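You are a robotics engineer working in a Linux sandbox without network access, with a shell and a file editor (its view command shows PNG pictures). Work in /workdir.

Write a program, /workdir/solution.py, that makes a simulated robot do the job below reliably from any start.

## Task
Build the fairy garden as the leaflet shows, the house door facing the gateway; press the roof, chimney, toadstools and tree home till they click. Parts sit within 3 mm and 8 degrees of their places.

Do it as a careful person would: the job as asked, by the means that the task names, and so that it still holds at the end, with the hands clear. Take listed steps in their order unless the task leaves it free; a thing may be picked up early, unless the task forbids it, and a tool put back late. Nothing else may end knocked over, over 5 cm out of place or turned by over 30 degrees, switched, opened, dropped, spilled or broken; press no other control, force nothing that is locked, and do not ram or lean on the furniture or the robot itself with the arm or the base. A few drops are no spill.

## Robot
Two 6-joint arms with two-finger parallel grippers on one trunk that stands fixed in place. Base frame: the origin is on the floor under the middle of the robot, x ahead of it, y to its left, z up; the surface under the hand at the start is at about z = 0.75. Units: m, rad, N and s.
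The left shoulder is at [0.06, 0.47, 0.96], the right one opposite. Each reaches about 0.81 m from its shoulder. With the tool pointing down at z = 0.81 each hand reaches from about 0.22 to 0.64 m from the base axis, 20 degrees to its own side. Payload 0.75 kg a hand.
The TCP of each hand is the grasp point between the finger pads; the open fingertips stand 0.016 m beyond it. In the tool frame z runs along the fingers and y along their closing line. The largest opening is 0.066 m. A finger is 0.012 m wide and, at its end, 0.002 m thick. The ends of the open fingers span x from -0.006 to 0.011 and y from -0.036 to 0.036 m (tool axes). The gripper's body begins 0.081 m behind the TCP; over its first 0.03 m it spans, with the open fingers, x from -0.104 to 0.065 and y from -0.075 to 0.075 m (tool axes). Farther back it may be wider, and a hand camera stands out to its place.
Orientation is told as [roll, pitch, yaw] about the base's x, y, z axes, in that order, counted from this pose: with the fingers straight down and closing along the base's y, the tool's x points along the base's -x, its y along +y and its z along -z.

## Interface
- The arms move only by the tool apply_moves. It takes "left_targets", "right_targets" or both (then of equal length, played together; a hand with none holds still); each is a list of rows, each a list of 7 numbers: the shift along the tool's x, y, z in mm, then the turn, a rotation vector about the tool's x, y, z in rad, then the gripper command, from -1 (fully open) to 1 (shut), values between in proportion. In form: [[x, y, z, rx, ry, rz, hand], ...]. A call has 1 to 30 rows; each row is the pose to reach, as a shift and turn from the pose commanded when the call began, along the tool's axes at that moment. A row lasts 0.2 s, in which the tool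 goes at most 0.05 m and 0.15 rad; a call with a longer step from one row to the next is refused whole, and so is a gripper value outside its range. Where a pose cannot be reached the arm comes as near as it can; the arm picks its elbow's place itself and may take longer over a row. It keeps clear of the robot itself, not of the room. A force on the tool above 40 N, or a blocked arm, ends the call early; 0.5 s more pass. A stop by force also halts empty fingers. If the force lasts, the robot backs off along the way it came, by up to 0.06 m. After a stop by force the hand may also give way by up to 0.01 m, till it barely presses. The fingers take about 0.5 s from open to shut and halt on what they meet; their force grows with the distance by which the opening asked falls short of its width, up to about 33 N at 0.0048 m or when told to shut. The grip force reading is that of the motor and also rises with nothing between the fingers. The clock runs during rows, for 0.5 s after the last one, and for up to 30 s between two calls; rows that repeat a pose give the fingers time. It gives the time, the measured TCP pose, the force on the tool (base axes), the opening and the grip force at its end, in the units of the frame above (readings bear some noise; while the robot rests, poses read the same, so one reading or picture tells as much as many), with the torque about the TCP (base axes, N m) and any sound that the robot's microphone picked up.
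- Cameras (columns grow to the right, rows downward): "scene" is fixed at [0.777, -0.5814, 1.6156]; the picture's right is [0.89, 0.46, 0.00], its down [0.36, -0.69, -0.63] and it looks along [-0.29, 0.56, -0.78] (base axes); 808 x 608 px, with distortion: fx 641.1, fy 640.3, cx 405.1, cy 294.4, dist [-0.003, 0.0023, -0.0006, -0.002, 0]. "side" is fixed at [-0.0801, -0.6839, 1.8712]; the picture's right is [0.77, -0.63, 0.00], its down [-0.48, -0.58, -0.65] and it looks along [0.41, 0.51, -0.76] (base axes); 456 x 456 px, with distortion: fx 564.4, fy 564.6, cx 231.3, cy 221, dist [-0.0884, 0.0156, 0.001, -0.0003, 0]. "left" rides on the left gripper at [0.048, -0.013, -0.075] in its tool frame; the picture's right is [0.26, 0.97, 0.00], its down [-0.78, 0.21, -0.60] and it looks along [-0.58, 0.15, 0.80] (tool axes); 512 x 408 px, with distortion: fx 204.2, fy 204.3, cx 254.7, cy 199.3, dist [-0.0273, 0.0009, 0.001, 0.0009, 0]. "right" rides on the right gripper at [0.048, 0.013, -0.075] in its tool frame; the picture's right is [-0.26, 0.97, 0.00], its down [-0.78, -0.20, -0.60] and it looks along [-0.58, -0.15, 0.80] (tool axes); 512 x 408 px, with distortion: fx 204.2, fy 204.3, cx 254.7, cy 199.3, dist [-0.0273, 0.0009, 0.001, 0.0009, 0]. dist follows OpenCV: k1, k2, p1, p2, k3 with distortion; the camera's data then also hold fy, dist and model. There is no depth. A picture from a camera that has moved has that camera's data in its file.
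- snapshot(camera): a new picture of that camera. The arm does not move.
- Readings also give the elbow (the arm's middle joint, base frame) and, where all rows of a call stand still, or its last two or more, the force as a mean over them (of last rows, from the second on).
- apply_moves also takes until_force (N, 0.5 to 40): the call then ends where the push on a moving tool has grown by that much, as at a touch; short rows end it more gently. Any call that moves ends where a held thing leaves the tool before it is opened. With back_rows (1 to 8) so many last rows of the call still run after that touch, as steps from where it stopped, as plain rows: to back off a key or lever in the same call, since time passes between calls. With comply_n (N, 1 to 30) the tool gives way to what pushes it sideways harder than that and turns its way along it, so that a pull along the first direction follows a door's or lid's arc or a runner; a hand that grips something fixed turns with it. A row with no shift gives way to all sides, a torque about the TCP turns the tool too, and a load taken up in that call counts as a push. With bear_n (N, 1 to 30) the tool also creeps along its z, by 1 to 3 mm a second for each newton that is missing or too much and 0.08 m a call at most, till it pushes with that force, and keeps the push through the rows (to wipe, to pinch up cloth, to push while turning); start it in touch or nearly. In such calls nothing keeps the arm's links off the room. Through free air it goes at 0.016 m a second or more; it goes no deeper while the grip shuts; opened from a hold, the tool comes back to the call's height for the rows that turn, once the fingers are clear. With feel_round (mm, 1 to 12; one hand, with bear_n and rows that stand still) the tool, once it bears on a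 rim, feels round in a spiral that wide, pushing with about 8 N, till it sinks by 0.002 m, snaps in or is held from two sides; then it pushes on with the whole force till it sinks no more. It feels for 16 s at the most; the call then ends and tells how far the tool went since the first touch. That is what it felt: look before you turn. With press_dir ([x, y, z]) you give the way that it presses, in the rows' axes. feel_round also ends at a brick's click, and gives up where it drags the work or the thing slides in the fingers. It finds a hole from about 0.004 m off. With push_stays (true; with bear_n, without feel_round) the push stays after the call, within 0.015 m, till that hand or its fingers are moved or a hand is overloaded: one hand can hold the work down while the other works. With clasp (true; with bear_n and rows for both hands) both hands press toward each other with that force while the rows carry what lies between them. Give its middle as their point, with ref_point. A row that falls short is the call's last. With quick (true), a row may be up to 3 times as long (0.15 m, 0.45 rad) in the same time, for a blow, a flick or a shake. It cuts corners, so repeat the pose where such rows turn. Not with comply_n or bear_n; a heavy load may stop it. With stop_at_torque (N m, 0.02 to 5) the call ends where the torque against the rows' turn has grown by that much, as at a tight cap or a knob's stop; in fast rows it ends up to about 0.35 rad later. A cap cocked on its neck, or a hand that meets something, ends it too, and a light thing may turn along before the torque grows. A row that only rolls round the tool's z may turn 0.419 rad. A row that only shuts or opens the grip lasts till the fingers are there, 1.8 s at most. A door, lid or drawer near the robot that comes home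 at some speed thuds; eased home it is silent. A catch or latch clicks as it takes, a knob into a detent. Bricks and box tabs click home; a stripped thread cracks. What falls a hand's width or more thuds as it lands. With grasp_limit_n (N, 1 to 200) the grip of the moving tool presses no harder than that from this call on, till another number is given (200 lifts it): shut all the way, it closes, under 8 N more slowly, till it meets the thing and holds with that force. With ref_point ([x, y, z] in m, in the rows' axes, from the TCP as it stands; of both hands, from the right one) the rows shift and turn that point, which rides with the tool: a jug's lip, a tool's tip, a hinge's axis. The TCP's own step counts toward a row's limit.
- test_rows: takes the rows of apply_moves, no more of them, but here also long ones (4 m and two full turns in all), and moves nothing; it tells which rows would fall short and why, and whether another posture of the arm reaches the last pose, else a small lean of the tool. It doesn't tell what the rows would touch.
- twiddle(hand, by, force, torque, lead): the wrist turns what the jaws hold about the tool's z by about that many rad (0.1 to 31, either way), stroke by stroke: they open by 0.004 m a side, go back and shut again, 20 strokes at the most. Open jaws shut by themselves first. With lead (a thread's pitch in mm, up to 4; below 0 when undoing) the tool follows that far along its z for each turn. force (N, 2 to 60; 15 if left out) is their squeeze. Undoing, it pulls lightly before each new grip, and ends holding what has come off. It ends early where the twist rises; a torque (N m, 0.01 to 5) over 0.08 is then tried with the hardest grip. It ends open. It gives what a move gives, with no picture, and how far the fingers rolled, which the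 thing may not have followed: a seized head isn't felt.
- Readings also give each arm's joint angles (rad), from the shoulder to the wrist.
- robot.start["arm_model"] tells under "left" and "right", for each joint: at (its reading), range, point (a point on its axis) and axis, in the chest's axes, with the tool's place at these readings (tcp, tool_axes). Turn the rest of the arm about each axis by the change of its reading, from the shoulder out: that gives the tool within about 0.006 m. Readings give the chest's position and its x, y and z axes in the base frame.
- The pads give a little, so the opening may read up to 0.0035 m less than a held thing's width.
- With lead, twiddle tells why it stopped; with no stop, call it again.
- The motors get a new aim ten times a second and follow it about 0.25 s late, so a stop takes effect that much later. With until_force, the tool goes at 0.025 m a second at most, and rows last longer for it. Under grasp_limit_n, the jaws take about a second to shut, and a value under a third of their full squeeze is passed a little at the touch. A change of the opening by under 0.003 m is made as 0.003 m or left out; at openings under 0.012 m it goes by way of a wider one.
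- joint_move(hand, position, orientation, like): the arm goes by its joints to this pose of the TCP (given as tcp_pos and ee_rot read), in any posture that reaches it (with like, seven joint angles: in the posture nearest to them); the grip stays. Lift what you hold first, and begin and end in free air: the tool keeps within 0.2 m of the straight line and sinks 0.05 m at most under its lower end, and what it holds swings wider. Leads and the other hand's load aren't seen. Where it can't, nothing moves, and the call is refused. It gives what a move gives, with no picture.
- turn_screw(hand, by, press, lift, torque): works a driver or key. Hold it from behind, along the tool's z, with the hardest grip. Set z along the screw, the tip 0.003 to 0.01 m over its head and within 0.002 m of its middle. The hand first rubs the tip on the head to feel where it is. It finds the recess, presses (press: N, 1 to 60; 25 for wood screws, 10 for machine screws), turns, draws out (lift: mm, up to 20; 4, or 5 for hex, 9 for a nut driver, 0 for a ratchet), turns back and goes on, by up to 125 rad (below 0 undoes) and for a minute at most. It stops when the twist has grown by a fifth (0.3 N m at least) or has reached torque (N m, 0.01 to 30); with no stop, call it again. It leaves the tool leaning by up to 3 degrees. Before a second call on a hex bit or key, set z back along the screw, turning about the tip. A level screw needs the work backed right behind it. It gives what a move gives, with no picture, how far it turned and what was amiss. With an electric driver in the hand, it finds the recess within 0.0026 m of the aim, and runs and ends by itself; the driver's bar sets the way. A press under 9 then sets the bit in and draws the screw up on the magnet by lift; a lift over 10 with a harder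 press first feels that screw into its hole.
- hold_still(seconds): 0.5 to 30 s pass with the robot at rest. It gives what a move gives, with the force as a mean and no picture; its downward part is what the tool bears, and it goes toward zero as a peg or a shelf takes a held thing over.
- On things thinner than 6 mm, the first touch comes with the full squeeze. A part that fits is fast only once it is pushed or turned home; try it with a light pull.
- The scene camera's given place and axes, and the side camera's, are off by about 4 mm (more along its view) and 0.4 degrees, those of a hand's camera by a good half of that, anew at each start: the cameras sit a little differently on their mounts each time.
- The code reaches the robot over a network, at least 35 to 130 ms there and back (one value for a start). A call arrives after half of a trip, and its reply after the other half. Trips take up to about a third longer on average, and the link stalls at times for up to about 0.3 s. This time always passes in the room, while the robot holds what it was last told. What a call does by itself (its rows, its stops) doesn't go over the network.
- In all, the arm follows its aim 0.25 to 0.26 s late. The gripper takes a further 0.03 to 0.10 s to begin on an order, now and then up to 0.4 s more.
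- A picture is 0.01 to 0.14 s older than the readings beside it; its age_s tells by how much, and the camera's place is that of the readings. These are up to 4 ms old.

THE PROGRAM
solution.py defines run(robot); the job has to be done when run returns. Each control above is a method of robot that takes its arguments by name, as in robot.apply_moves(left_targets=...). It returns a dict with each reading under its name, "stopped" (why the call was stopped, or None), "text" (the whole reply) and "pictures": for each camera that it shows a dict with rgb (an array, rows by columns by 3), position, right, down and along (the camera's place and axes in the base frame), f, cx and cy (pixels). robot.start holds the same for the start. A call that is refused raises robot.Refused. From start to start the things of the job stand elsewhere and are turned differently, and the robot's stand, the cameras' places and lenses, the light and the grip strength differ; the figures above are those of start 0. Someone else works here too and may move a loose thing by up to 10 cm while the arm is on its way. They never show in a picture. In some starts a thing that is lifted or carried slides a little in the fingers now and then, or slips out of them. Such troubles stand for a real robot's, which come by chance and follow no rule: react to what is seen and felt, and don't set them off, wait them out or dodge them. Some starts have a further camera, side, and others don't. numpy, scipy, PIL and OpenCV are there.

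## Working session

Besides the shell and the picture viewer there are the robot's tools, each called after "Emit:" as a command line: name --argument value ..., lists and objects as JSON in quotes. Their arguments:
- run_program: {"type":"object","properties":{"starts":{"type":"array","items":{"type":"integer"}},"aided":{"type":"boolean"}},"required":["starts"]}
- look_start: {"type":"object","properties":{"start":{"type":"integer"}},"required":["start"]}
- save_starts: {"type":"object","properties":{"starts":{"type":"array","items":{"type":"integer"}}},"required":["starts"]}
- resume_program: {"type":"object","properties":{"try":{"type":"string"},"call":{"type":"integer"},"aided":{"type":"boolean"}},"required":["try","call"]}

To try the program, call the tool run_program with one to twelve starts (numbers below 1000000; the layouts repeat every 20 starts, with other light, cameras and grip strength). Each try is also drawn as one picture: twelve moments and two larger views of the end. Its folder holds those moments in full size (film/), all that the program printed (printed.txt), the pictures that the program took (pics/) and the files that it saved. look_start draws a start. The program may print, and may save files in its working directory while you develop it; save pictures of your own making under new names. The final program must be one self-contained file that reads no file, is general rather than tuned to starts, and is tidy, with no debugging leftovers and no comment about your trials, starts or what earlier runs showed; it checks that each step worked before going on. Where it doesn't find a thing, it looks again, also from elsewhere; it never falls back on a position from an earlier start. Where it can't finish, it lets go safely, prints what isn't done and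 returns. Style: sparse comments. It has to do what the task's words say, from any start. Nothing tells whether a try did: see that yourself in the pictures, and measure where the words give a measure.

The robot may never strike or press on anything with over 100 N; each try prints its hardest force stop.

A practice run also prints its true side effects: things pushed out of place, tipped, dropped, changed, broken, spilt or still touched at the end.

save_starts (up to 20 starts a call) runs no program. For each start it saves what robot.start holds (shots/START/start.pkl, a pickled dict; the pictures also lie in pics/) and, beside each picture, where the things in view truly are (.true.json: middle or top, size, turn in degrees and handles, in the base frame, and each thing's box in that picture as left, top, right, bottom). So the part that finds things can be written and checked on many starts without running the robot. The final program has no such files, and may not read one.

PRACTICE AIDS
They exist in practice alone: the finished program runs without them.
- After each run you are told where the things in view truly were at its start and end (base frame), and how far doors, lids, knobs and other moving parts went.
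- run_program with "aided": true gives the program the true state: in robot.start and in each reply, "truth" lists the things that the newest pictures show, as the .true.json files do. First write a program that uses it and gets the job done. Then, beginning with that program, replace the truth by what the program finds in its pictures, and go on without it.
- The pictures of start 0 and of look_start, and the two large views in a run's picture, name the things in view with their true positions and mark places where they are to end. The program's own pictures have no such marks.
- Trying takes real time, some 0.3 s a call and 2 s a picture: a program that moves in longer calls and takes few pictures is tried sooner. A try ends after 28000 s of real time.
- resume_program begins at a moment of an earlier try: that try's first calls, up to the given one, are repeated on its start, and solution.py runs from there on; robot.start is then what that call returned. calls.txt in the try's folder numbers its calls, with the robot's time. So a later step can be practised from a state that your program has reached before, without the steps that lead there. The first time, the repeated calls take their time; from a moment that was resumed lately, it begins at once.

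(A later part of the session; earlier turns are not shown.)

View /workdir/v/a.png

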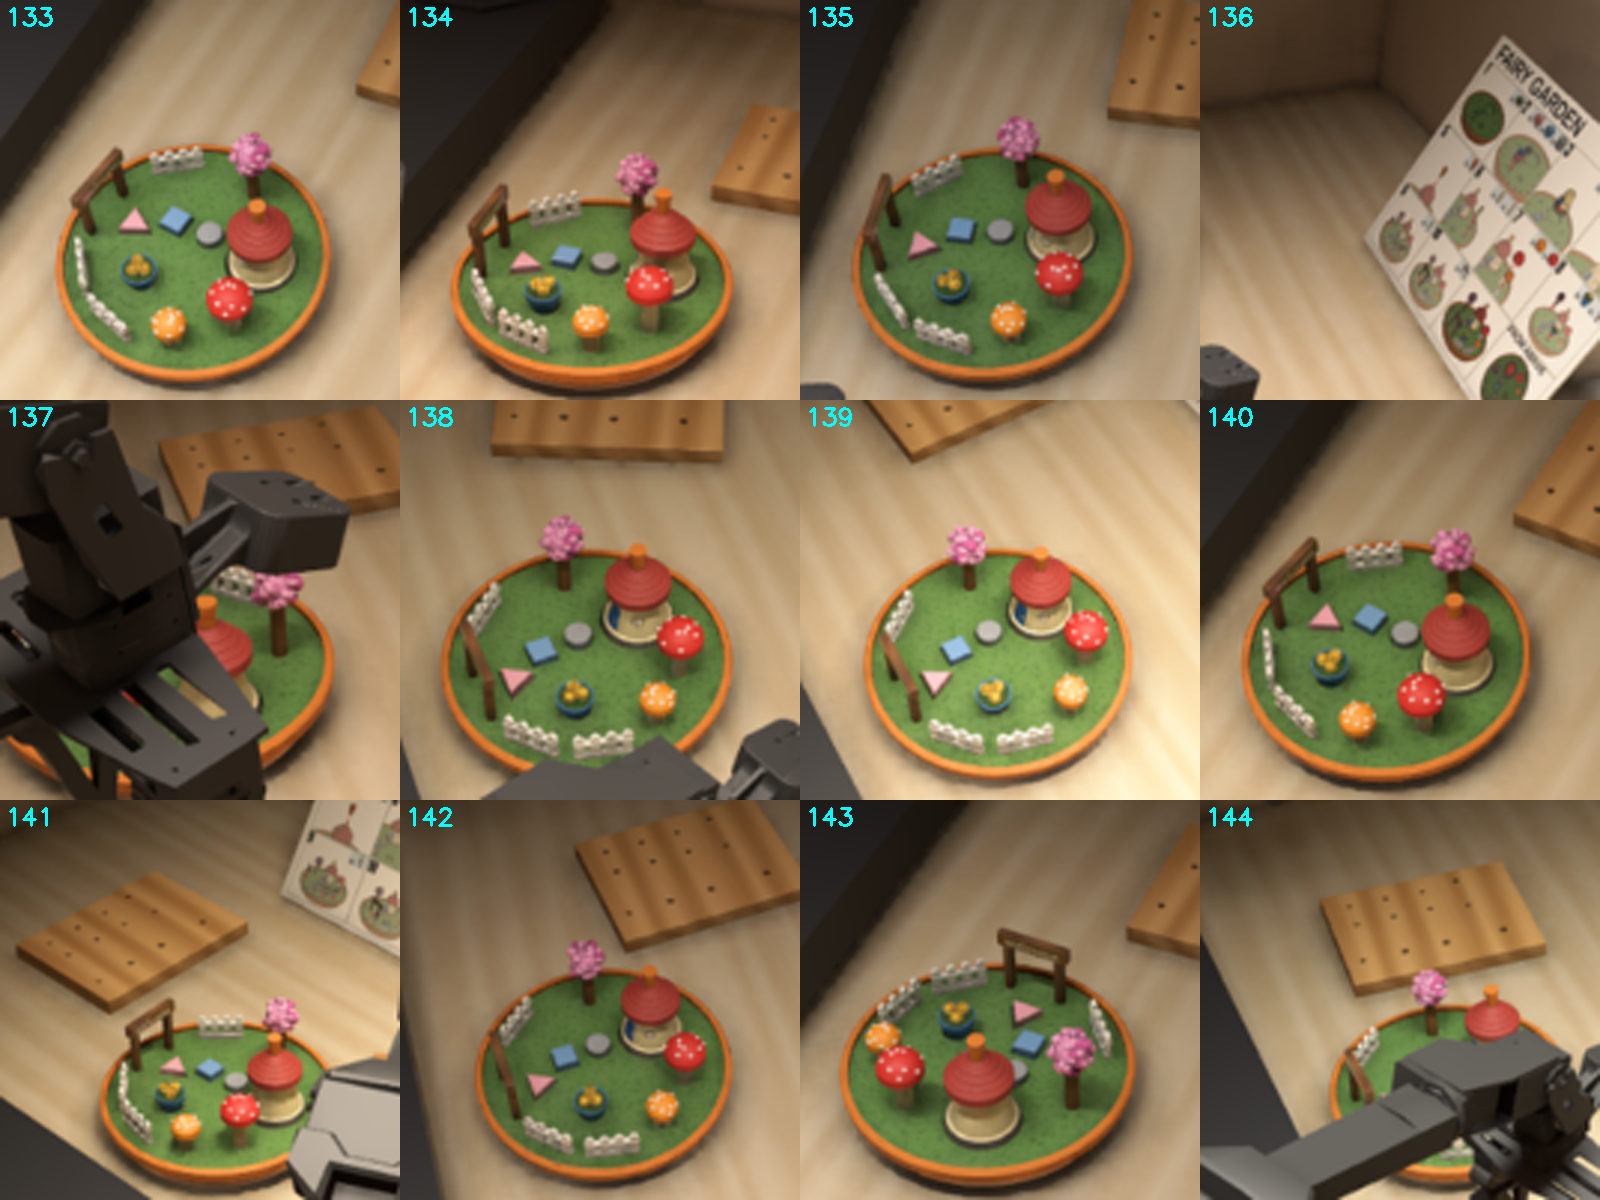

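```bash
cd /workdir && for s in 136 137 144; do ls runs/036_start$s/film | tail -3; tail -4 runs/036_start$s/calls.txt; done; python -c "
import cv2,glob,numpy as np
t=[cv2.imread(sorted(glob.glob(f'runs/036_start{s}/film/*.png'))[-1]) for s in (136,137,144)]
b=[cv2.imread(f'runs/036_start{s}/film.png')[600:] for s in (136,137,144)]
t=np.hstack([cv2.resize(i,(533,400)) for i in t]); b=np.hstack([cv2.resize(i[:,:640],(533,333)) for i in b])
cv2.imwrite('v/a.png',np.vstack([t,b]))"
```

```text
09_1042s.png
10_1219s.png
11_1370s.png
923 1352.0 s snapshot
924 1352.1 s snapshot
925 1366.2 s apply_moves
926 1369.5 s apply_moves
09_927s.png
10_1141s.png
11_1280s.png
950 1263.0 s snapshot
951 1263.1 s snapshot
952 1277.2 s apply_moves
953 1280.4 s apply_moves
09_1100s.png
10_1355s.png
11_1538s.png
1007 1520.8 s snapshot
1008 1520.9 s snapshot
1009 1534.5 s apply_moves
1010 1537.7 s apply_moves
```

View /workdir/v/a.png

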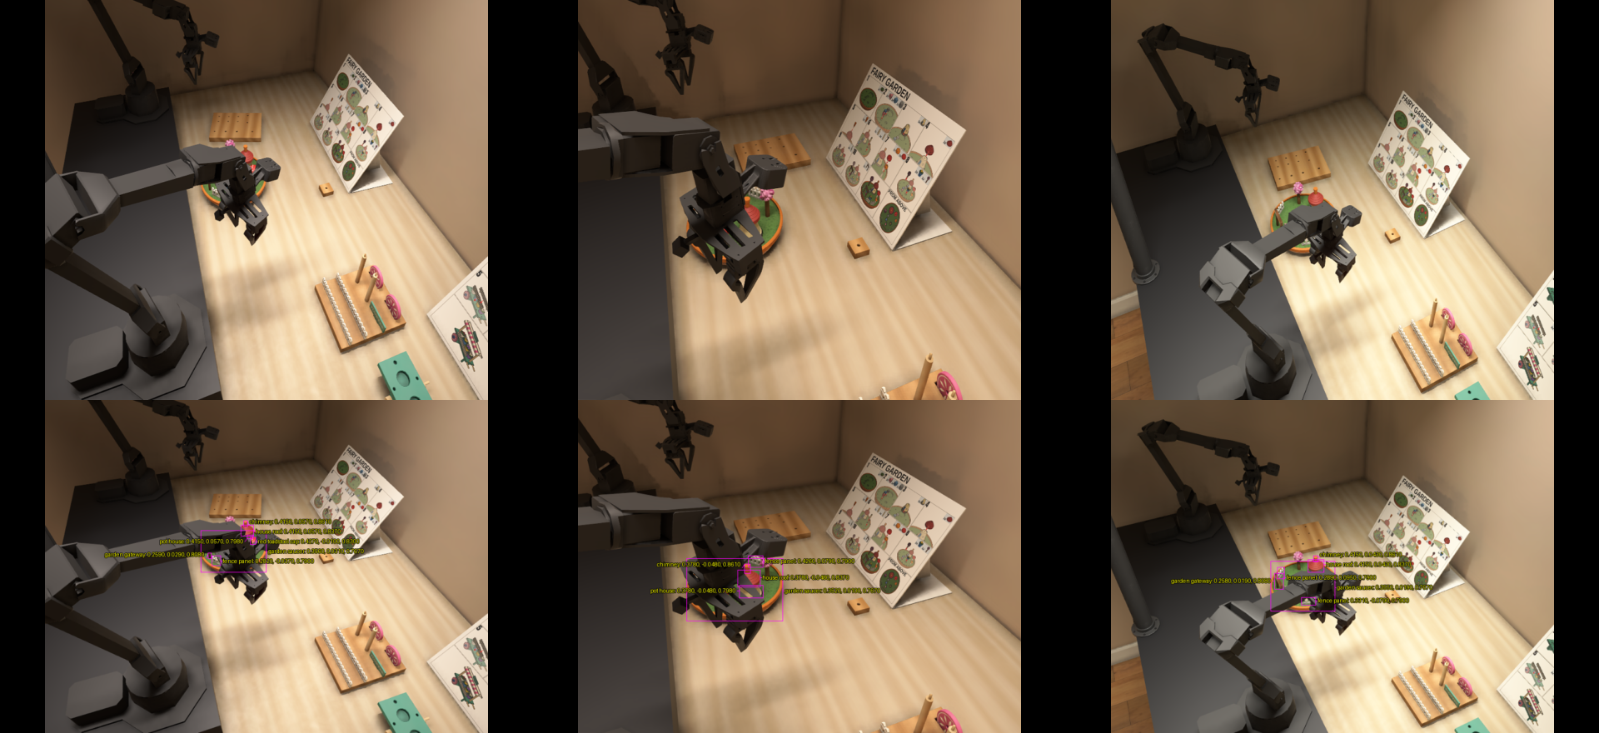

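```bash
cd /workdir && python -c "
import cv2,glob,numpy as np
rows=[]
for s in (136,137,144):
    p=sorted(glob.glob(f'runs/036_start{s}/pics/*.png'),key=lambda f:int(f.split('/')[-1].split('_')[0]))
    p=[f for f in p if 'left' in f or 'right' in f][-2:]; print(p)
    rows.append(np.vstack([cv2.imread(f) for f in p]))
cv2.imwrite('v/a.png',np.hstack(rows))"; grep -n "PARKED" src/*.py | head -4; grep -n "def door_turn" -A28 src/i_scout.py; sed -n 195,226p src/d_kit.py
```

```text
['runs/036_start136/pics/980_left.png', 'runs/036_start136/pics/981_right.png']
['runs/036_start137/pics/1008_left.png', 'runs/036_start137/pics/1009_right.png']
['runs/036_start144/pics/1067_left.png', 'runs/036_start144/pics/1068_right.png']
src/f_room.py:12:PARKED = {hand: solve(hand, pointing([0.3, side * 0.36, 0.98], -side * 0.4, 0.1)) for hand, side in zip(HANDS, (1, -1))}
src/f_room.py:206:        stops = [ends[0], up, *([], [down + outward], [up + outward], [PARKED[hand]])[detour], down, goal]
src/h_job.py:111:        self.travel(arm, PARKED[arm.hand])
src/i_scout.py:83:        arm.swing(forward(arm.hand, PARKED[arm.hand]))
355:    def door_turn(self, house, pose, views):
356-        """By how much the house is turned from this pose, or None if its wall doesn't tell."""
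357-        spots = [self.refit(house, [view], (4, 4, 3), (1, 1, 0), pose=pose).pose for view in views]
358-        votes = sum(door_votes(view, spot, self.others(house)) for view, spot in zip(views, spots))
359-        best = votes.argmax()
360-        log("  door", 2 * best, votes[best], np.roll(votes, -best)[8:-7].max())  # dev
361-        return wrap(np.radians(2 * best)) if votes[best] > np.roll(votes, -best)[8:-7].max() + 25 else None
362-
363-    def find_door(self, arm, house, view):
364-        views, first = [view], heading(house.middle - view.eye)
365-        for aside in (0, 1.5, -1.5, 3):
366-            if self.vantage(arm, house.corners[::3], 0.15, sloping(0.75, first + aside), [house]):
367-                views.append(self.look(arm))
368-                angle = self.door_turn(house, house.pose, views)
369-                if angle is not None:
370-                    turned = house.pose @ frame(about(Z, angle))
371-                    return house.settle(self.refit(house, views[-1:], (2, 2, 1), (0.3, 0.3, 2), pose=turned).pose)
               [RED], [0, 180], pinch(4, 40, (2, 3)) + outstretched(4, 40))
ORANGE_CAP = Kind(Shape([lathe((14.8, 0), (14.8, 6.8), (12.3, 11), (8.1, 14.8), (2.3, 16.2))]),
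                  [ORANGE], [0, 180], pinch(4, 29.6, (2, 3)) + outstretched(4, 29.6))
POT = Kind(Shape([lathe((9.2, 0), (14.5, 20.8)), lathe((16, 20.8), (15.6, 27.2))]),
           [TEAL, YELLOW, LEAF], [0, 72], pinch(24, 32, (5, 8)) + outstretched(22, 32))
TREE = Kind(Shape([peg(3.4, 8.5), lathe((6.4, 8.5), (5.7, 57)),
                   lathe(*((18.8 * np.sin(a), 73.2 - 18.2 * np.cos(a)) for a in np.linspace(0.3, np.pi - 0.3, 7)), sides=14)]),
            [PINK, BROWN], [80, 94], [grasp for height in (24, 32, 40) for grasp in pinch(height, 12, (4, 6))]
            + round_about(73.2, 37.6, 3))
FENCE = Kind(fence_shape(), [WHITE], [90], pinch(27, 5.6, (5, 8)) + edgewise(22, 48.6), 2)
GATEWAY = Kind(gateway_shape(), [BROWN], [90, -90],
               pinch(65, 7.8, (5, 8)) + edgewise(36, 57.8), 2, even=False)
BLOCK = Kind(Shape([box((-20, 20), (-20, 20), (0, 16))], [marks(polygon(3.8, 12), 16, DARK)]), [WOOD], [0], turns=4)
# under the roof, the block's corners reach as far out as the roof's rim
PEDESTAL = Shape([box((-20, 20), (-20, 20), (0, 16))], solids=[box((-24.5, 24.5), (-24.5, 24.5), [24])])
LEAFLET = Shape([np.vstack([box((0, 135), (-210, 210), [0]), box([135], (-210, 210), [265])])],
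                solids=[box((x, 200), (-215, 215), [2 * x + 40]) for x in range(-5, 135, 15)])
# where the fences and the gateway stand in the rack
RACKED = {name: frame(about(Z, -np.pi / 2), np.array([x, 40, 12]) * MM)
          for name, x in (("fence 1", -85), ("fence 2", -40), ("fence 3", 5), ("gateway", 50))}
RACK = rack_shape()


def seat(x, y, z, yaw=0.0):
    return frame(about(Z, yaw), np.array([x, y, z]) * MM)


def socket(name, yaw=0.0):
    return seat(*SOCKETS[name].mean(0), LAWN - 9, yaw)


# the leaflet's steps: name, kind, what it sits on, its place there, how deep it goes in (mm), whether it clicks
```

View /workdir/v/a.png

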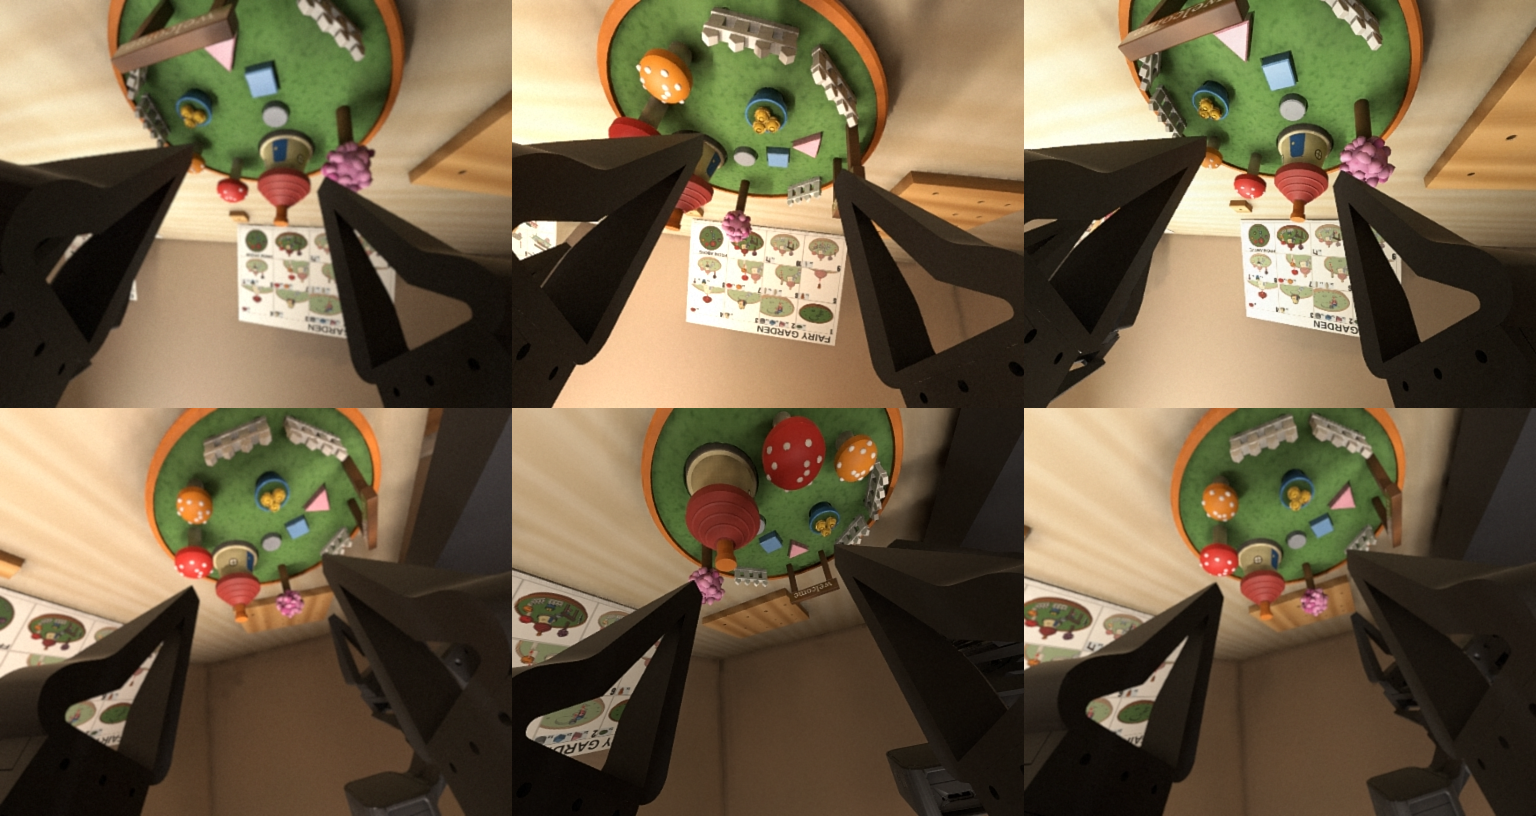

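```bash
cd /workdir && cat src/a_base.py src/b_shape.py src/c_view.py
```

```text
"""Builds the fairy garden: finds the parts, pulls the saucer within reach and fits them in the leaflet's order."""
import re
from contextlib import suppress
from copy import copy
from functools import cached_property
from itertools import product

import cv2
import numpy as np
from scipy.optimize import least_squares
from scipy.spatial import ConvexHull, cKDTree
from scipy.spatial.transform import Rotation

MM = 0.001
TABLE = 0.75
HANDS = ("left", "right")
X, Y, Z = np.eye(3)


# ---------------------------------------------------------------- poses

def frame(rot=None, pos=(0, 0, 0)):
    rot, pos = np.eye(3) if rot is None else rot, np.asarray(pos, float)
    out = np.zeros(np.broadcast_shapes(rot.shape[:-2], pos.shape[:-1]) + (4, 4))
    out[..., :3, :3], out[..., :3, 3], out[..., 3, 3] = rot, pos, 1
    return out


def about(axis, angle):
    cross = np.cross(np.eye(3), axis)
    angle = np.asarray(angle, float)[..., None, None]
    return np.eye(3) + np.sin(angle) * cross + (1 - np.cos(angle)) * (cross @ cross)


def turn(vector):
    return Rotation.from_rotvec(vector).as_matrix()


def rotvec(rot):
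    return Rotation.from_matrix(rot).as_rotvec()


def inverse(pose):
    rot = np.swapaxes(pose[..., :3, :3], -1, -2)
    return frame(rot, -(rot @ pose[..., :3, 3:])[..., 0])


def place(pose, points):
    return points @ np.swapaxes(pose[..., :3, :3], -1, -2) + pose[..., None, :3, 3]


def shifted(pose, by):
    return frame(pose[..., :3, :3], pose[..., :3, 3] + by)


def twisted(pose, twist):
    return frame(turn(twist[3:]) @ pose[:3, :3], pose[:3, 3] + twist[:3])


def gap(pose, other):
    return np.r_[other[:3, 3] - pose[:3, 3], rotvec(other[:3, :3] @ pose[:3, :3].T)]


def norm(vectors):
    return np.linalg.norm(vectors, axis=-1)


def unit(vectors):
    return vectors / np.maximum(norm(vectors), 1e-12)[..., None]


def heading(vector):
    return np.arctan2(vector[..., 1], vector[..., 0])


def wrap(angle):
    return (angle + np.pi) % (2 * np.pi) - np.pi


def spread(shift, turning, pivot=(0, 0, 0), axes=np.eye(3)):
    """Columns: the twists of one standard deviation along and about the axes, turning about the pivot."""
    shifts, turns = axes * shift, axes * turning
    return np.block([[shifts, np.cross(pivot, turns.T).T], [np.zeros((3, 3)), turns]])


# ---------------------------------------------------------------- kinematics

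UPPER, FORE, PALM, BEND = 0.30585, 0.3, 0.19974, 0.19595
SHOULDER = {"left": np.array([0.06, 0.47, 0.96]), "right": np.array([0.06, -0.47, 0.96])}
DOWN = np.diag([-1.0, 1, -1])
FLANGE = about(Y, np.pi / 2)


def links(hand, q):
    """Points on the six joint axes, those axes, and the tool's pose."""
    waist = about(Z, q[..., 0])
    elbow = SHOULDER[hand] + (waist @ about(Y, q[..., 1] + BEND))[..., 2] * UPPER
    fore = waist @ about(Y, q[..., 1] + q[..., 2] - np.pi / 2)
    wrist = elbow + fore[..., 0] * FORE
    rolled = fore @ about(X, q[..., 3])
    tool = rolled @ about(Y, q[..., 4]) @ about(X, q[..., 5]) @ FLANGE
    points = np.stack([SHOULDER[hand] + 0 * elbow] * 2 + [elbow] + [wrist] * 3, -2)
    axes = np.stack([waist[..., 2], waist[..., 1], waist[..., 1], fore[..., 0], rolled[..., 1], tool[..., 2]], -2)
    return points, axes, frame(tool, wrist + tool[..., 2] * PALM)


def forward(hand, q):
    return links(hand, q)[2]


def jacobian(hand, q):
    points, axes, tool = links(hand, q)
    return np.hstack([np.cross(axes, tool[:3, 3] - points), axes]).T


def solve(hand, pose):
    """Joint angles with the elbow up and the wrist unflipped; NaN out of reach."""
    wrist = pose[..., :3, 3] - pose[..., :3, 2] * PALM - SHOULDER[hand]
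    reach, waist = norm(wrist), heading(wrist)
    slope = np.arccos(wrist[..., 2] / reach)
    with np.errstate(invalid="ignore"):
        upper = slope - np.arccos((UPPER ** 2 + reach ** 2 - FORE ** 2) / (2 * UPPER * reach))
        fore = slope + np.arccos((FORE ** 2 + reach ** 2 - UPPER ** 2) / (2 * FORE * reach))
    rest = about(Y, np.pi / 2 - fore) @ about(Z, -waist) @ pose[..., :3, :3] @ FLANGE.T
    return np.stack([waist, upper - BEND, fore - upper + BEND, np.arctan2(rest[..., 1, 0], -rest[..., 2, 0]),
                     np.arccos(np.clip(rest[..., 0, 0], -1, 1)), np.arctan2(rest[..., 0, 1], rest[..., 0, 2])], -1)


def pointing(position, azimuth, tilt=0.0, roll=0.0):
    return frame(about(Z, azimuth) @ about(Y, -np.asarray(tilt)) @ DOWN @ about(Z, roll), position)


def weight_load(hand, q):
    """Gravity's torque on each joint, in units of its effect on the hand alone."""
    points, axes, tool = links(hand, q)
    palm = 0.9 * tool[..., :3, 2] - 0.15 * tool[..., :3, 0]
    fore = palm + 3.5 * axes[..., 3, :]
    whole = fore + 5.5 * unit(points[..., 2, :] - points[..., 1, :])
    return np.sum(np.cross(np.stack([palm, whole, fore, palm, palm, palm], -2), -Z) * axes, -1)


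# ---------------------------------------------------------------- shapes (given in mm)

ANY, DARK, GREEN = range(3)


def polygon(radius, sides=20, centre=(0, 0), phase=0.0):
    angles = phase + np.arange(sides) * 2 * np.pi / sides
    return centre + radius * np.c_[np.cos(angles), np.sin(angles)]


def level(outline, z):
    return np.c_[outline, np.full(len(outline), z)]


def lathe(*rings, sides=20, centre=(0, 0), phase=0.0):
    return np.vstack([level(polygon(radius, sides, centre, phase), z) for radius, z in rings])


def box(xs, ys, zs):
    return np.array(list(product(xs, ys, zs)), float)


def marks(outline, z, kind, outward=0.0, upward=1.0):
    """Edges round a level outline that show from where the normal (outward, upward) faces."""
    start = level(outline, z) * MM
    end = np.roll(start, -1, 0)
    out = unit(np.cross(end - start, Z))
    normal = outward * out + upward * Z
    return np.column_stack([start, end, normal, normal, out, np.ones(len(out)), np.full(len(out), kind)])


def painted(points, normals):
    """Edges round a dark patch; its points run anticlockwise as seen from outside."""
    start = points * MM
    end = np.roll(start, -1, 0)
    return np.column_stack([start, end, normals, normals, unit(np.cross(end - start, normals)),
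                            np.ones(len(end)), np.full(len(end), DARK)])


def slab(lower, upper, step):
    """Points over the faces of a block between two level rectangles (xs, ys, z)."""
    corners = np.array([box(xs, ys, [z]) for xs, ys, z in (lower, upper)]).reshape(2, 2, 2, 3)
    counts = [int(np.abs(np.diff(corners, axis=k)).max() / step) + 2 for k in range(3)]
    shares = np.array([s for s in product(*(np.linspace(0, 1, n) for n in counts)) if 0 in s or 1 in s])
    return np.einsum("ni,nj,nk,ijkl->nl", *(np.c_[1 - s, s] for s in shares.T), corners)


class Shape:
    """A union of convex pieces, with further marks on it; its solids are what the arms keep clear of."""

    def __init__(self, pieces, extra=(), plain=True, solids=None):
        planes, edges = [], list(extra)
        for piece in pieces:
            hull = ConvexHull(piece * MM)
            normals = hull.equations[:, :3]
            face, corner = np.nonzero(hull.neighbors > np.arange(len(normals))[:, None])
            first, second = normals[face], normals[hull.neighbors[face, corner]]
            bend = np.sum(first * second, 1)
            ends = [hull.points[hull.simplices[face, (corner + k) % 3]] for k in (1, 2)]
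            if plain:
                edges.append(np.column_stack([*ends, first, second, unit(first + second), bend < 0.75,
                                              np.full(len(bend), ANY)])[bend < 0.99999])
            planes.append(np.unique(hull.equations.round(6), axis=0))
        self.pieces = [piece * MM for piece in pieces]
        self.solids = [solid * MM for solid in solids or pieces]
        self.corners = np.vstack(self.pieces)
        self.middle = (self.corners.min(0) + self.corners.max(0)) / 2
        self.radius = norm(self.corners - self.middle).max()
        self.detail = 260 if self.radius < 0.1 else 600
        self.planes = np.vstack(planes)
        self.starts = np.cumsum([0] + [len(p) for p in planes[:-1]])
        self.edges = np.vstack(edges)

    def depth(self, points):
        """How far each point lies inside."""
        return -np.maximum.reduceat(points @ self.planes[:, :3].T + self.planes[:, 3], self.starts, -1).min(-1)

    def crossed(self, origins, rays, near=0.0, far=1.0, margin=0.0):
        """Whether each origin + t * ray, near < t < far, passes through the shape."""
        height = (origins @ self.planes[:, :3].T + self.planes[:, 3] - margin).astype(np.float32)
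        rate = (rays @ self.planes[:, :3].T).astype(np.float32)
        meet = -height / np.where(rate == 0, np.float32(1e-9), rate)
        enter = np.maximum.reduceat(np.where(rate < 0, meet, np.float32(near)), self.starts, 1)
        leave = np.minimum.reduceat(np.where(rate < 0, np.float32(far), meet), self.starts, 1)
        return np.any(np.maximum(enter, near) < np.minimum(leave, far), 1)

    def outline(self, eye, step, most):
        """Points on the edges that show from the eye: place, direction, outward side, kind, and if on the silhouette."""
        start, end, first, second, out = (self.edges[:, k:k + 3] for k in range(0, 15, 3))
        sight = eye - start
        front = np.c_[np.sum(sight * first, 1), np.sum(sight * second, 1)] > 0
        rim = front[:, 0] != front[:, 1]
        shown = rim | front[:, 0] & (self.edges[:, 15] > 0)
        density = np.where(self.edges[:, 16] == GREEN, 0.2, 1)
        length = np.cumsum(shown * density * norm(np.cross(end - start, sight)) / np.sum(sight ** 2, 1))
        count = int(np.clip(length[-1] / step, 12, most))
        along = (np.arange(count) + 0.5) * length[-1] / count
        k = np.searchsorted(length, along)
        share = (length[k] - along) / np.maximum(np.diff(length, prepend=0)[k], 1e-12)
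        points = end[k] + (start[k] - end[k]) * share[:, None]
        lifted = points + out[k] * 0.0002
        painted = np.all(first[k] == second[k], 1)
        seen = painted | ~self.crossed(lifted, eye - lifted)
        outer = rim[k] & ~self.crossed(lifted, lifted - eye)
        return [a[seen] for a in (points, unit(end - start)[k], out[k], self.edges[k, 16].astype(int), outer)]


# ---------------------------------------------------------------- pictures

def camera_pose(picture):
    left, _, right = np.linalg.svd(np.column_stack([picture["right"], picture["down"], picture["along"]]))
    return frame(left @ right, picture["position"])


def screened(eye, points, screens):
    """Which points one of the placed shapes hides from the eye."""
    hidden, sight = np.zeros(len(points), bool), unit(points - eye)
    for shape, pose in screens:
        near = norm(np.cross(place(pose, shape.middle)[0] - eye, sight)) < shape.radius + 0.002
        if near.any():
            local = place(inverse(pose), np.vstack([points[near], eye]))
            hidden[near] |= shape.crossed(local[:-1], local[-1] - local[:-1], near=0.02, far=0.9, margin=0.0008)
    return hidden


class Group:
    """Placed shapes that move as one; the first counts most."""

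    def __init__(self, members):
        self.members, self.detail = members, members[0][0].detail

    def outline(self, eye, step, most):
        found = []
        for k, (shape, pose) in enumerate(self.members):
            points, along, out, *flags = shape.outline(place(inverse(pose), eye)[0], step, most // 20 if k else most)
            points = place(pose, points)
            shown = ~screened(eye, points, self.members[:k] + self.members[k + 1:])
            found.append([a[shown] for a in (points, along @ pose[:3, :3].T, out @ pose[:3, :3].T, *flags)])
        return [np.concatenate(column) for column in zip(*found)]


class View:
    """A picture, the pose of its camera and the things that may hide others in it."""

    def __init__(self, picture, pose, screens=()):
        self.image = picture["rgb"].astype(np.float32)
        self.focal = np.array([picture["f"], picture.get("fy", picture["f"])])
        self.centre = np.array([picture["cx"], picture["cy"]])
        self.dist = np.array(picture.get("dist", np.zeros(5)), float)
        self.pose, self.screens = pose, list(screens)
        self.blind = np.zeros(self.image.shape[:2], bool)

    @property
    def eye(self):
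        return self.pose[:3, 3]

    def move(self, pose, riding=0):
        """Sets the camera's pose; so many of the screens ride with it."""
        self.screens[:riding] = [(shape, pose @ inverse(self.pose) @ spot) for shape, spot in self.screens[:riding]]
        self.pose = pose

    def project(self, points):
        local = (points - self.eye) @ self.pose[:3, :3]
        depth = np.maximum(local[..., 2], 1e-4)
        x, y = np.clip(local[..., 0] / depth, -2, 2), np.clip(local[..., 1] / depth, -2, 2)
        k1, k2, p1, p2, k3 = self.dist
        r = np.minimum(x * x + y * y, 3)
        gain = 1 + r * (k1 + r * (k2 + r * k3))
        return self.centre + self.focal * np.stack([x * gain + 2 * p1 * x * y + p2 * (r + 2 * x * x),
                                                    y * gain + 2 * p2 * x * y + p1 * (r + 2 * y * y)], -1)

    def inside(self, pixels, border=3):
        framed = np.all((pixels > border) & (pixels < np.array(self.image.shape[1::-1]) - 1 - border), -1)
        return framed & ~self.read(self.blind, pixels)

    def outline(self, shape, pose, others, most):
        """Pixels on the shape's visible edges, their normals, their motion under a twist, kinds and silhouette flags."""
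        points, along, out, kind, outer = shape.outline(place(inverse(pose), self.eye)[0], 2 / self.focal[0], most)
        points = place(pose, points)
        pixels = self.project(points)
        slopes = (self.project(points[:, None] + np.eye(3) * 1e-5) - pixels[:, None]) / 1e-5
        normals = unit(np.einsum("ni,nij->nj", along @ pose[:3, :3].T, slopes))[:, ::-1] * (1, -1)
        normals *= np.where(np.einsum("ni,nij,nj->n", out @ pose[:3, :3].T, slopes, normals) < 0, -1, 1)[:, None]
        slopes = slopes.transpose(0, 2, 1)
        flow = np.concatenate([slopes, np.cross((points - pose[:3, 3])[:, None], slopes)], 2)
        keep = self.inside(pixels)
        keep[keep] = ~screened(self.eye, points[keep], [*self.screens, *others])
        return [a[keep] for a in (pixels, normals, flow, kind, outer)]

    def sample(self, pixels, image=None):
        pixels = pixels.astype(np.float32)
        return cv2.remap(self.image if image is None else image, pixels[..., 0], pixels[..., 1], cv2.INTER_CUBIC,
                         borderMode=cv2.BORDER_REPLICATE)

    @cached_property
    def ridges(self):
        """Edge strength times the cosine and sine of twice the edge's direction, blurred a little."""
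        smooth = cv2.GaussianBlur(self.image, (0, 0), 0.8)
        light = cv2.blur(smooth, (5, 5)).mean(2) + 12
        gx, gy = (cv2.Sobel(smooth, -1, *order, scale=0.25) for order in ((1, 0), (0, 1)))
        pair = np.dstack([(gx * gx - gy * gy).sum(2), 2 * (gx * gy).sum(2)])
        return cv2.GaussianBlur(pair / (norm(pair) + (0.2 * light) ** 2)[..., None], (0, 0), 1.0)

    def read(self, image, pixels):
        column, row = (np.clip(pixels[..., k] + 0.5, 0, image.shape[1 - k] - 1).astype(int) for k in range(2))
        return image[row, column]

    def match(self, pixels, normals):
        """How well edges with these normals show at the pixels."""
        double = np.c_[normals[:, 0] ** 2 - normals[:, 1] ** 2, 2 * normals[:, 0] * normals[:, 1]]
        return np.sum(self.read(self.ridges, pixels) * double, (-1, -2)) / max(len(normals), 20)

    def ground(self, pixels, z):
        """The points at this height that the pixels show."""
        matrix = np.array([[self.focal[0], 0, self.centre[0]], [0, self.focal[1], self.centre[1]], [0, 0, 1]])
        flat = cv2.undistortPoints(np.reshape(pixels, (-1, 1, 2)).astype(float), matrix, self.dist)[:, 0]
        rays = np.c_[flat, np.ones(len(flat))] @ self.pose[:3, :3].T
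        return self.eye + rays * (z - self.pose[2, 3]) / np.minimum(rays[:, 2:], -1e-3)

    def edges(self, pixels, normals, kind, reach):
        """Offsets and strengths of the edges that each normal crosses."""
        steps = np.arange(-reach - 1.5, reach + 1.6, 0.5)
        lines = pixels[:, None] + normals[:, None] * steps[:, None]
        side = normals[:, None, ::-1] * (1, -1)
        colour = sum(self.sample(lines + side * k) for k in (-0.8, 0, 0.8)) / 3
        change = colour[:, 4:] + colour[:, 3:-1] - colour[:, 1:-3] - colour[:, :-4]
        wide = cv2.blur(colour, (9, 1))[:, 2:-2] + 12
        size = np.where((kind == DARK)[:, None], change.mean(2),
                        np.where((kind == GREEN)[:, None], change[..., 0] - change[..., 1],
                                 norm(change - 0.5 * wide * (change.sum(2) / wide.sum(2))[..., None])))
        before, middle, after = size[:, :-2], size[:, 1:-1], size[:, 2:]
        peak = (middle > before) & (middle >= after) & (middle > 0)
        offsets = steps[3:-3] + peak * 0.25 * (after - before) / np.maximum(2 * middle - before - after, 1e-6)
        return offsets, peak * middle / wide.mean(2)[:, 1:-1]


class Fit:
    def __init__(self, pose, score, count, info, surprise):
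        self.pose, self.score, self.count, self.info, self.surprise = pose, score, count, info, surprise


def track(shape, start, basis, views, others=(), reach=3.0, guess=None):
    """Fits the shape's edges to the views; the pose stays start + basis @ x, with a unit normal prior on x.

    Blur swells or shrinks a silhouette, so each view adds one such unknown to x."""
    x = np.r_[np.zeros(basis.shape[1]) if guess is None else guess, np.zeros(len(views))]
    basis = np.c_[basis, np.zeros((6, len(views)))]
    for widths in ((reach, reach * 0.7, reach * 0.5), (1.3, 1.0, 0.8), (0.7, 0.7)):
        pose, found = twisted(start, basis @ x), []
        for view, own in zip(views, np.eye(len(x))[-len(views):]):
            pixels, normals, flow, kind, outer = view.outline(shape, pose, others, shape.detail)
            if len(pixels) > 3:
                weight, swell = np.where(outer | (kind != ANY), 1, 0.6), np.outer(0.3 * outer, own)
                found.append([np.einsum("nj,njk->nk", normals, flow), swell, weight, weight * min(1, 5 / len(pixels) ** 0.6),
                              *view.edges(pixels + normals * (swell @ x)[:, None], normals, kind, np.ceil(2 * widths[0]))])
        if not found:
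            return Fit(start, 0.0, 0, np.zeros((6, 6)), 0.0)
        motion, swell, worth, weight, offsets, strength = map(np.concatenate, zip(*found))
        slope, base, rows = motion @ basis + swell, x.copy(), np.arange(len(motion))
        for width in widths:
            miss = offsets - (slope @ (x - base))[:, None]
            pull = strength ** 2 / (strength + 0.1) * np.exp(-0.5 * (miss / width) ** 2)
            best = pull.argmax(1)
            belief = pull[rows, best] / (pull[rows, best] + 0.08)
            trust = weight * belief / max(0.25, 0.25 * width ** 2)
            x += np.linalg.solve(slope.T * trust @ slope + np.eye(len(x)), slope.T @ (trust * miss[rows, best]) - x)
    shared = motion.T * trust @ swell
    info = motion.T * trust @ motion - shared @ np.linalg.solve(swell.T * trust @ swell + np.eye(len(x)), shared.T)
    return Fit(twisted(start, basis @ x), belief @ worth / worth.sum(), len(rows), info, norm(x))


def seek(shape, start, basis, views, others=(), tries=700):
    """Tracks from a start that may be far off, after a random search that narrows down on the best matches."""
    random = np.random.default_rng(0)
    axes, sizes, _ = np.linalg.svd(basis, full_matrices=False)
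    basis, size = (axes * sizes)[:, sizes > 1e-6], np.sum(sizes > 1e-6)
    centre, leaders = np.zeros(size), np.zeros((1, size))
    for width in (1.2, 0.4, 0.15, 0.06):
        trials = leaders[random.integers(len(leaders), size=tries)] + width * random.normal(size=(tries, size))
        score = -0.004 * np.sum(trials ** 2, 1)
        for view in views:
            pixels, normals, flow, _, _ = view.outline(shape, twisted(start, basis @ centre), others, shape.detail // 2)
            score += view.match(pixels + np.moveaxis(flow @ basis @ (trials - centre).T, 2, 0), normals) / len(views)
        leaders = trials[np.argsort(-score)[:12]]
        centre = leaders[0]
    fit = track(shape, start, basis, views, others, guess=centre)
    return fit if fit.score > 0.65 else max(fit, track(shape, start, basis, views, others), key=lambda fit: fit.score)


def firmness(shape, fit, eye):
    """The fit's information, allowing for a shape that is a little off."""
    slack = 0.3 * MM / shape.radius
    middle = fit.pose[:3, :3] @ shape.middle
    doubt = np.c_[spread(0.25 * MM, slack, middle), np.r_[slack * (fit.pose[:3, 3] + middle - eye), 0, 0, 0]]
    return np.linalg.solve(np.eye(6) + fit.info @ doubt @ doubt.T, fit.info)


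def fuse(bases, twists, infos):
    """The x, with a unit normal prior, for which each basis @ x best explains its twist; outliers count for little."""
    trust = np.ones(len(bases))
    for _ in range(6):
        weighed = np.einsum("n,nij,nik->njk", trust, bases, infos)
        x = np.linalg.solve(np.sum(weighed @ bases, 0) + np.eye(bases.shape[2]), np.einsum("njk,nk->j", weighed, twists))
        miss = twists - bases @ x
        trust = 1 / (1 + np.einsum("ni,nij,nj->n", miss, infos, miss) / 9)
    return x
```

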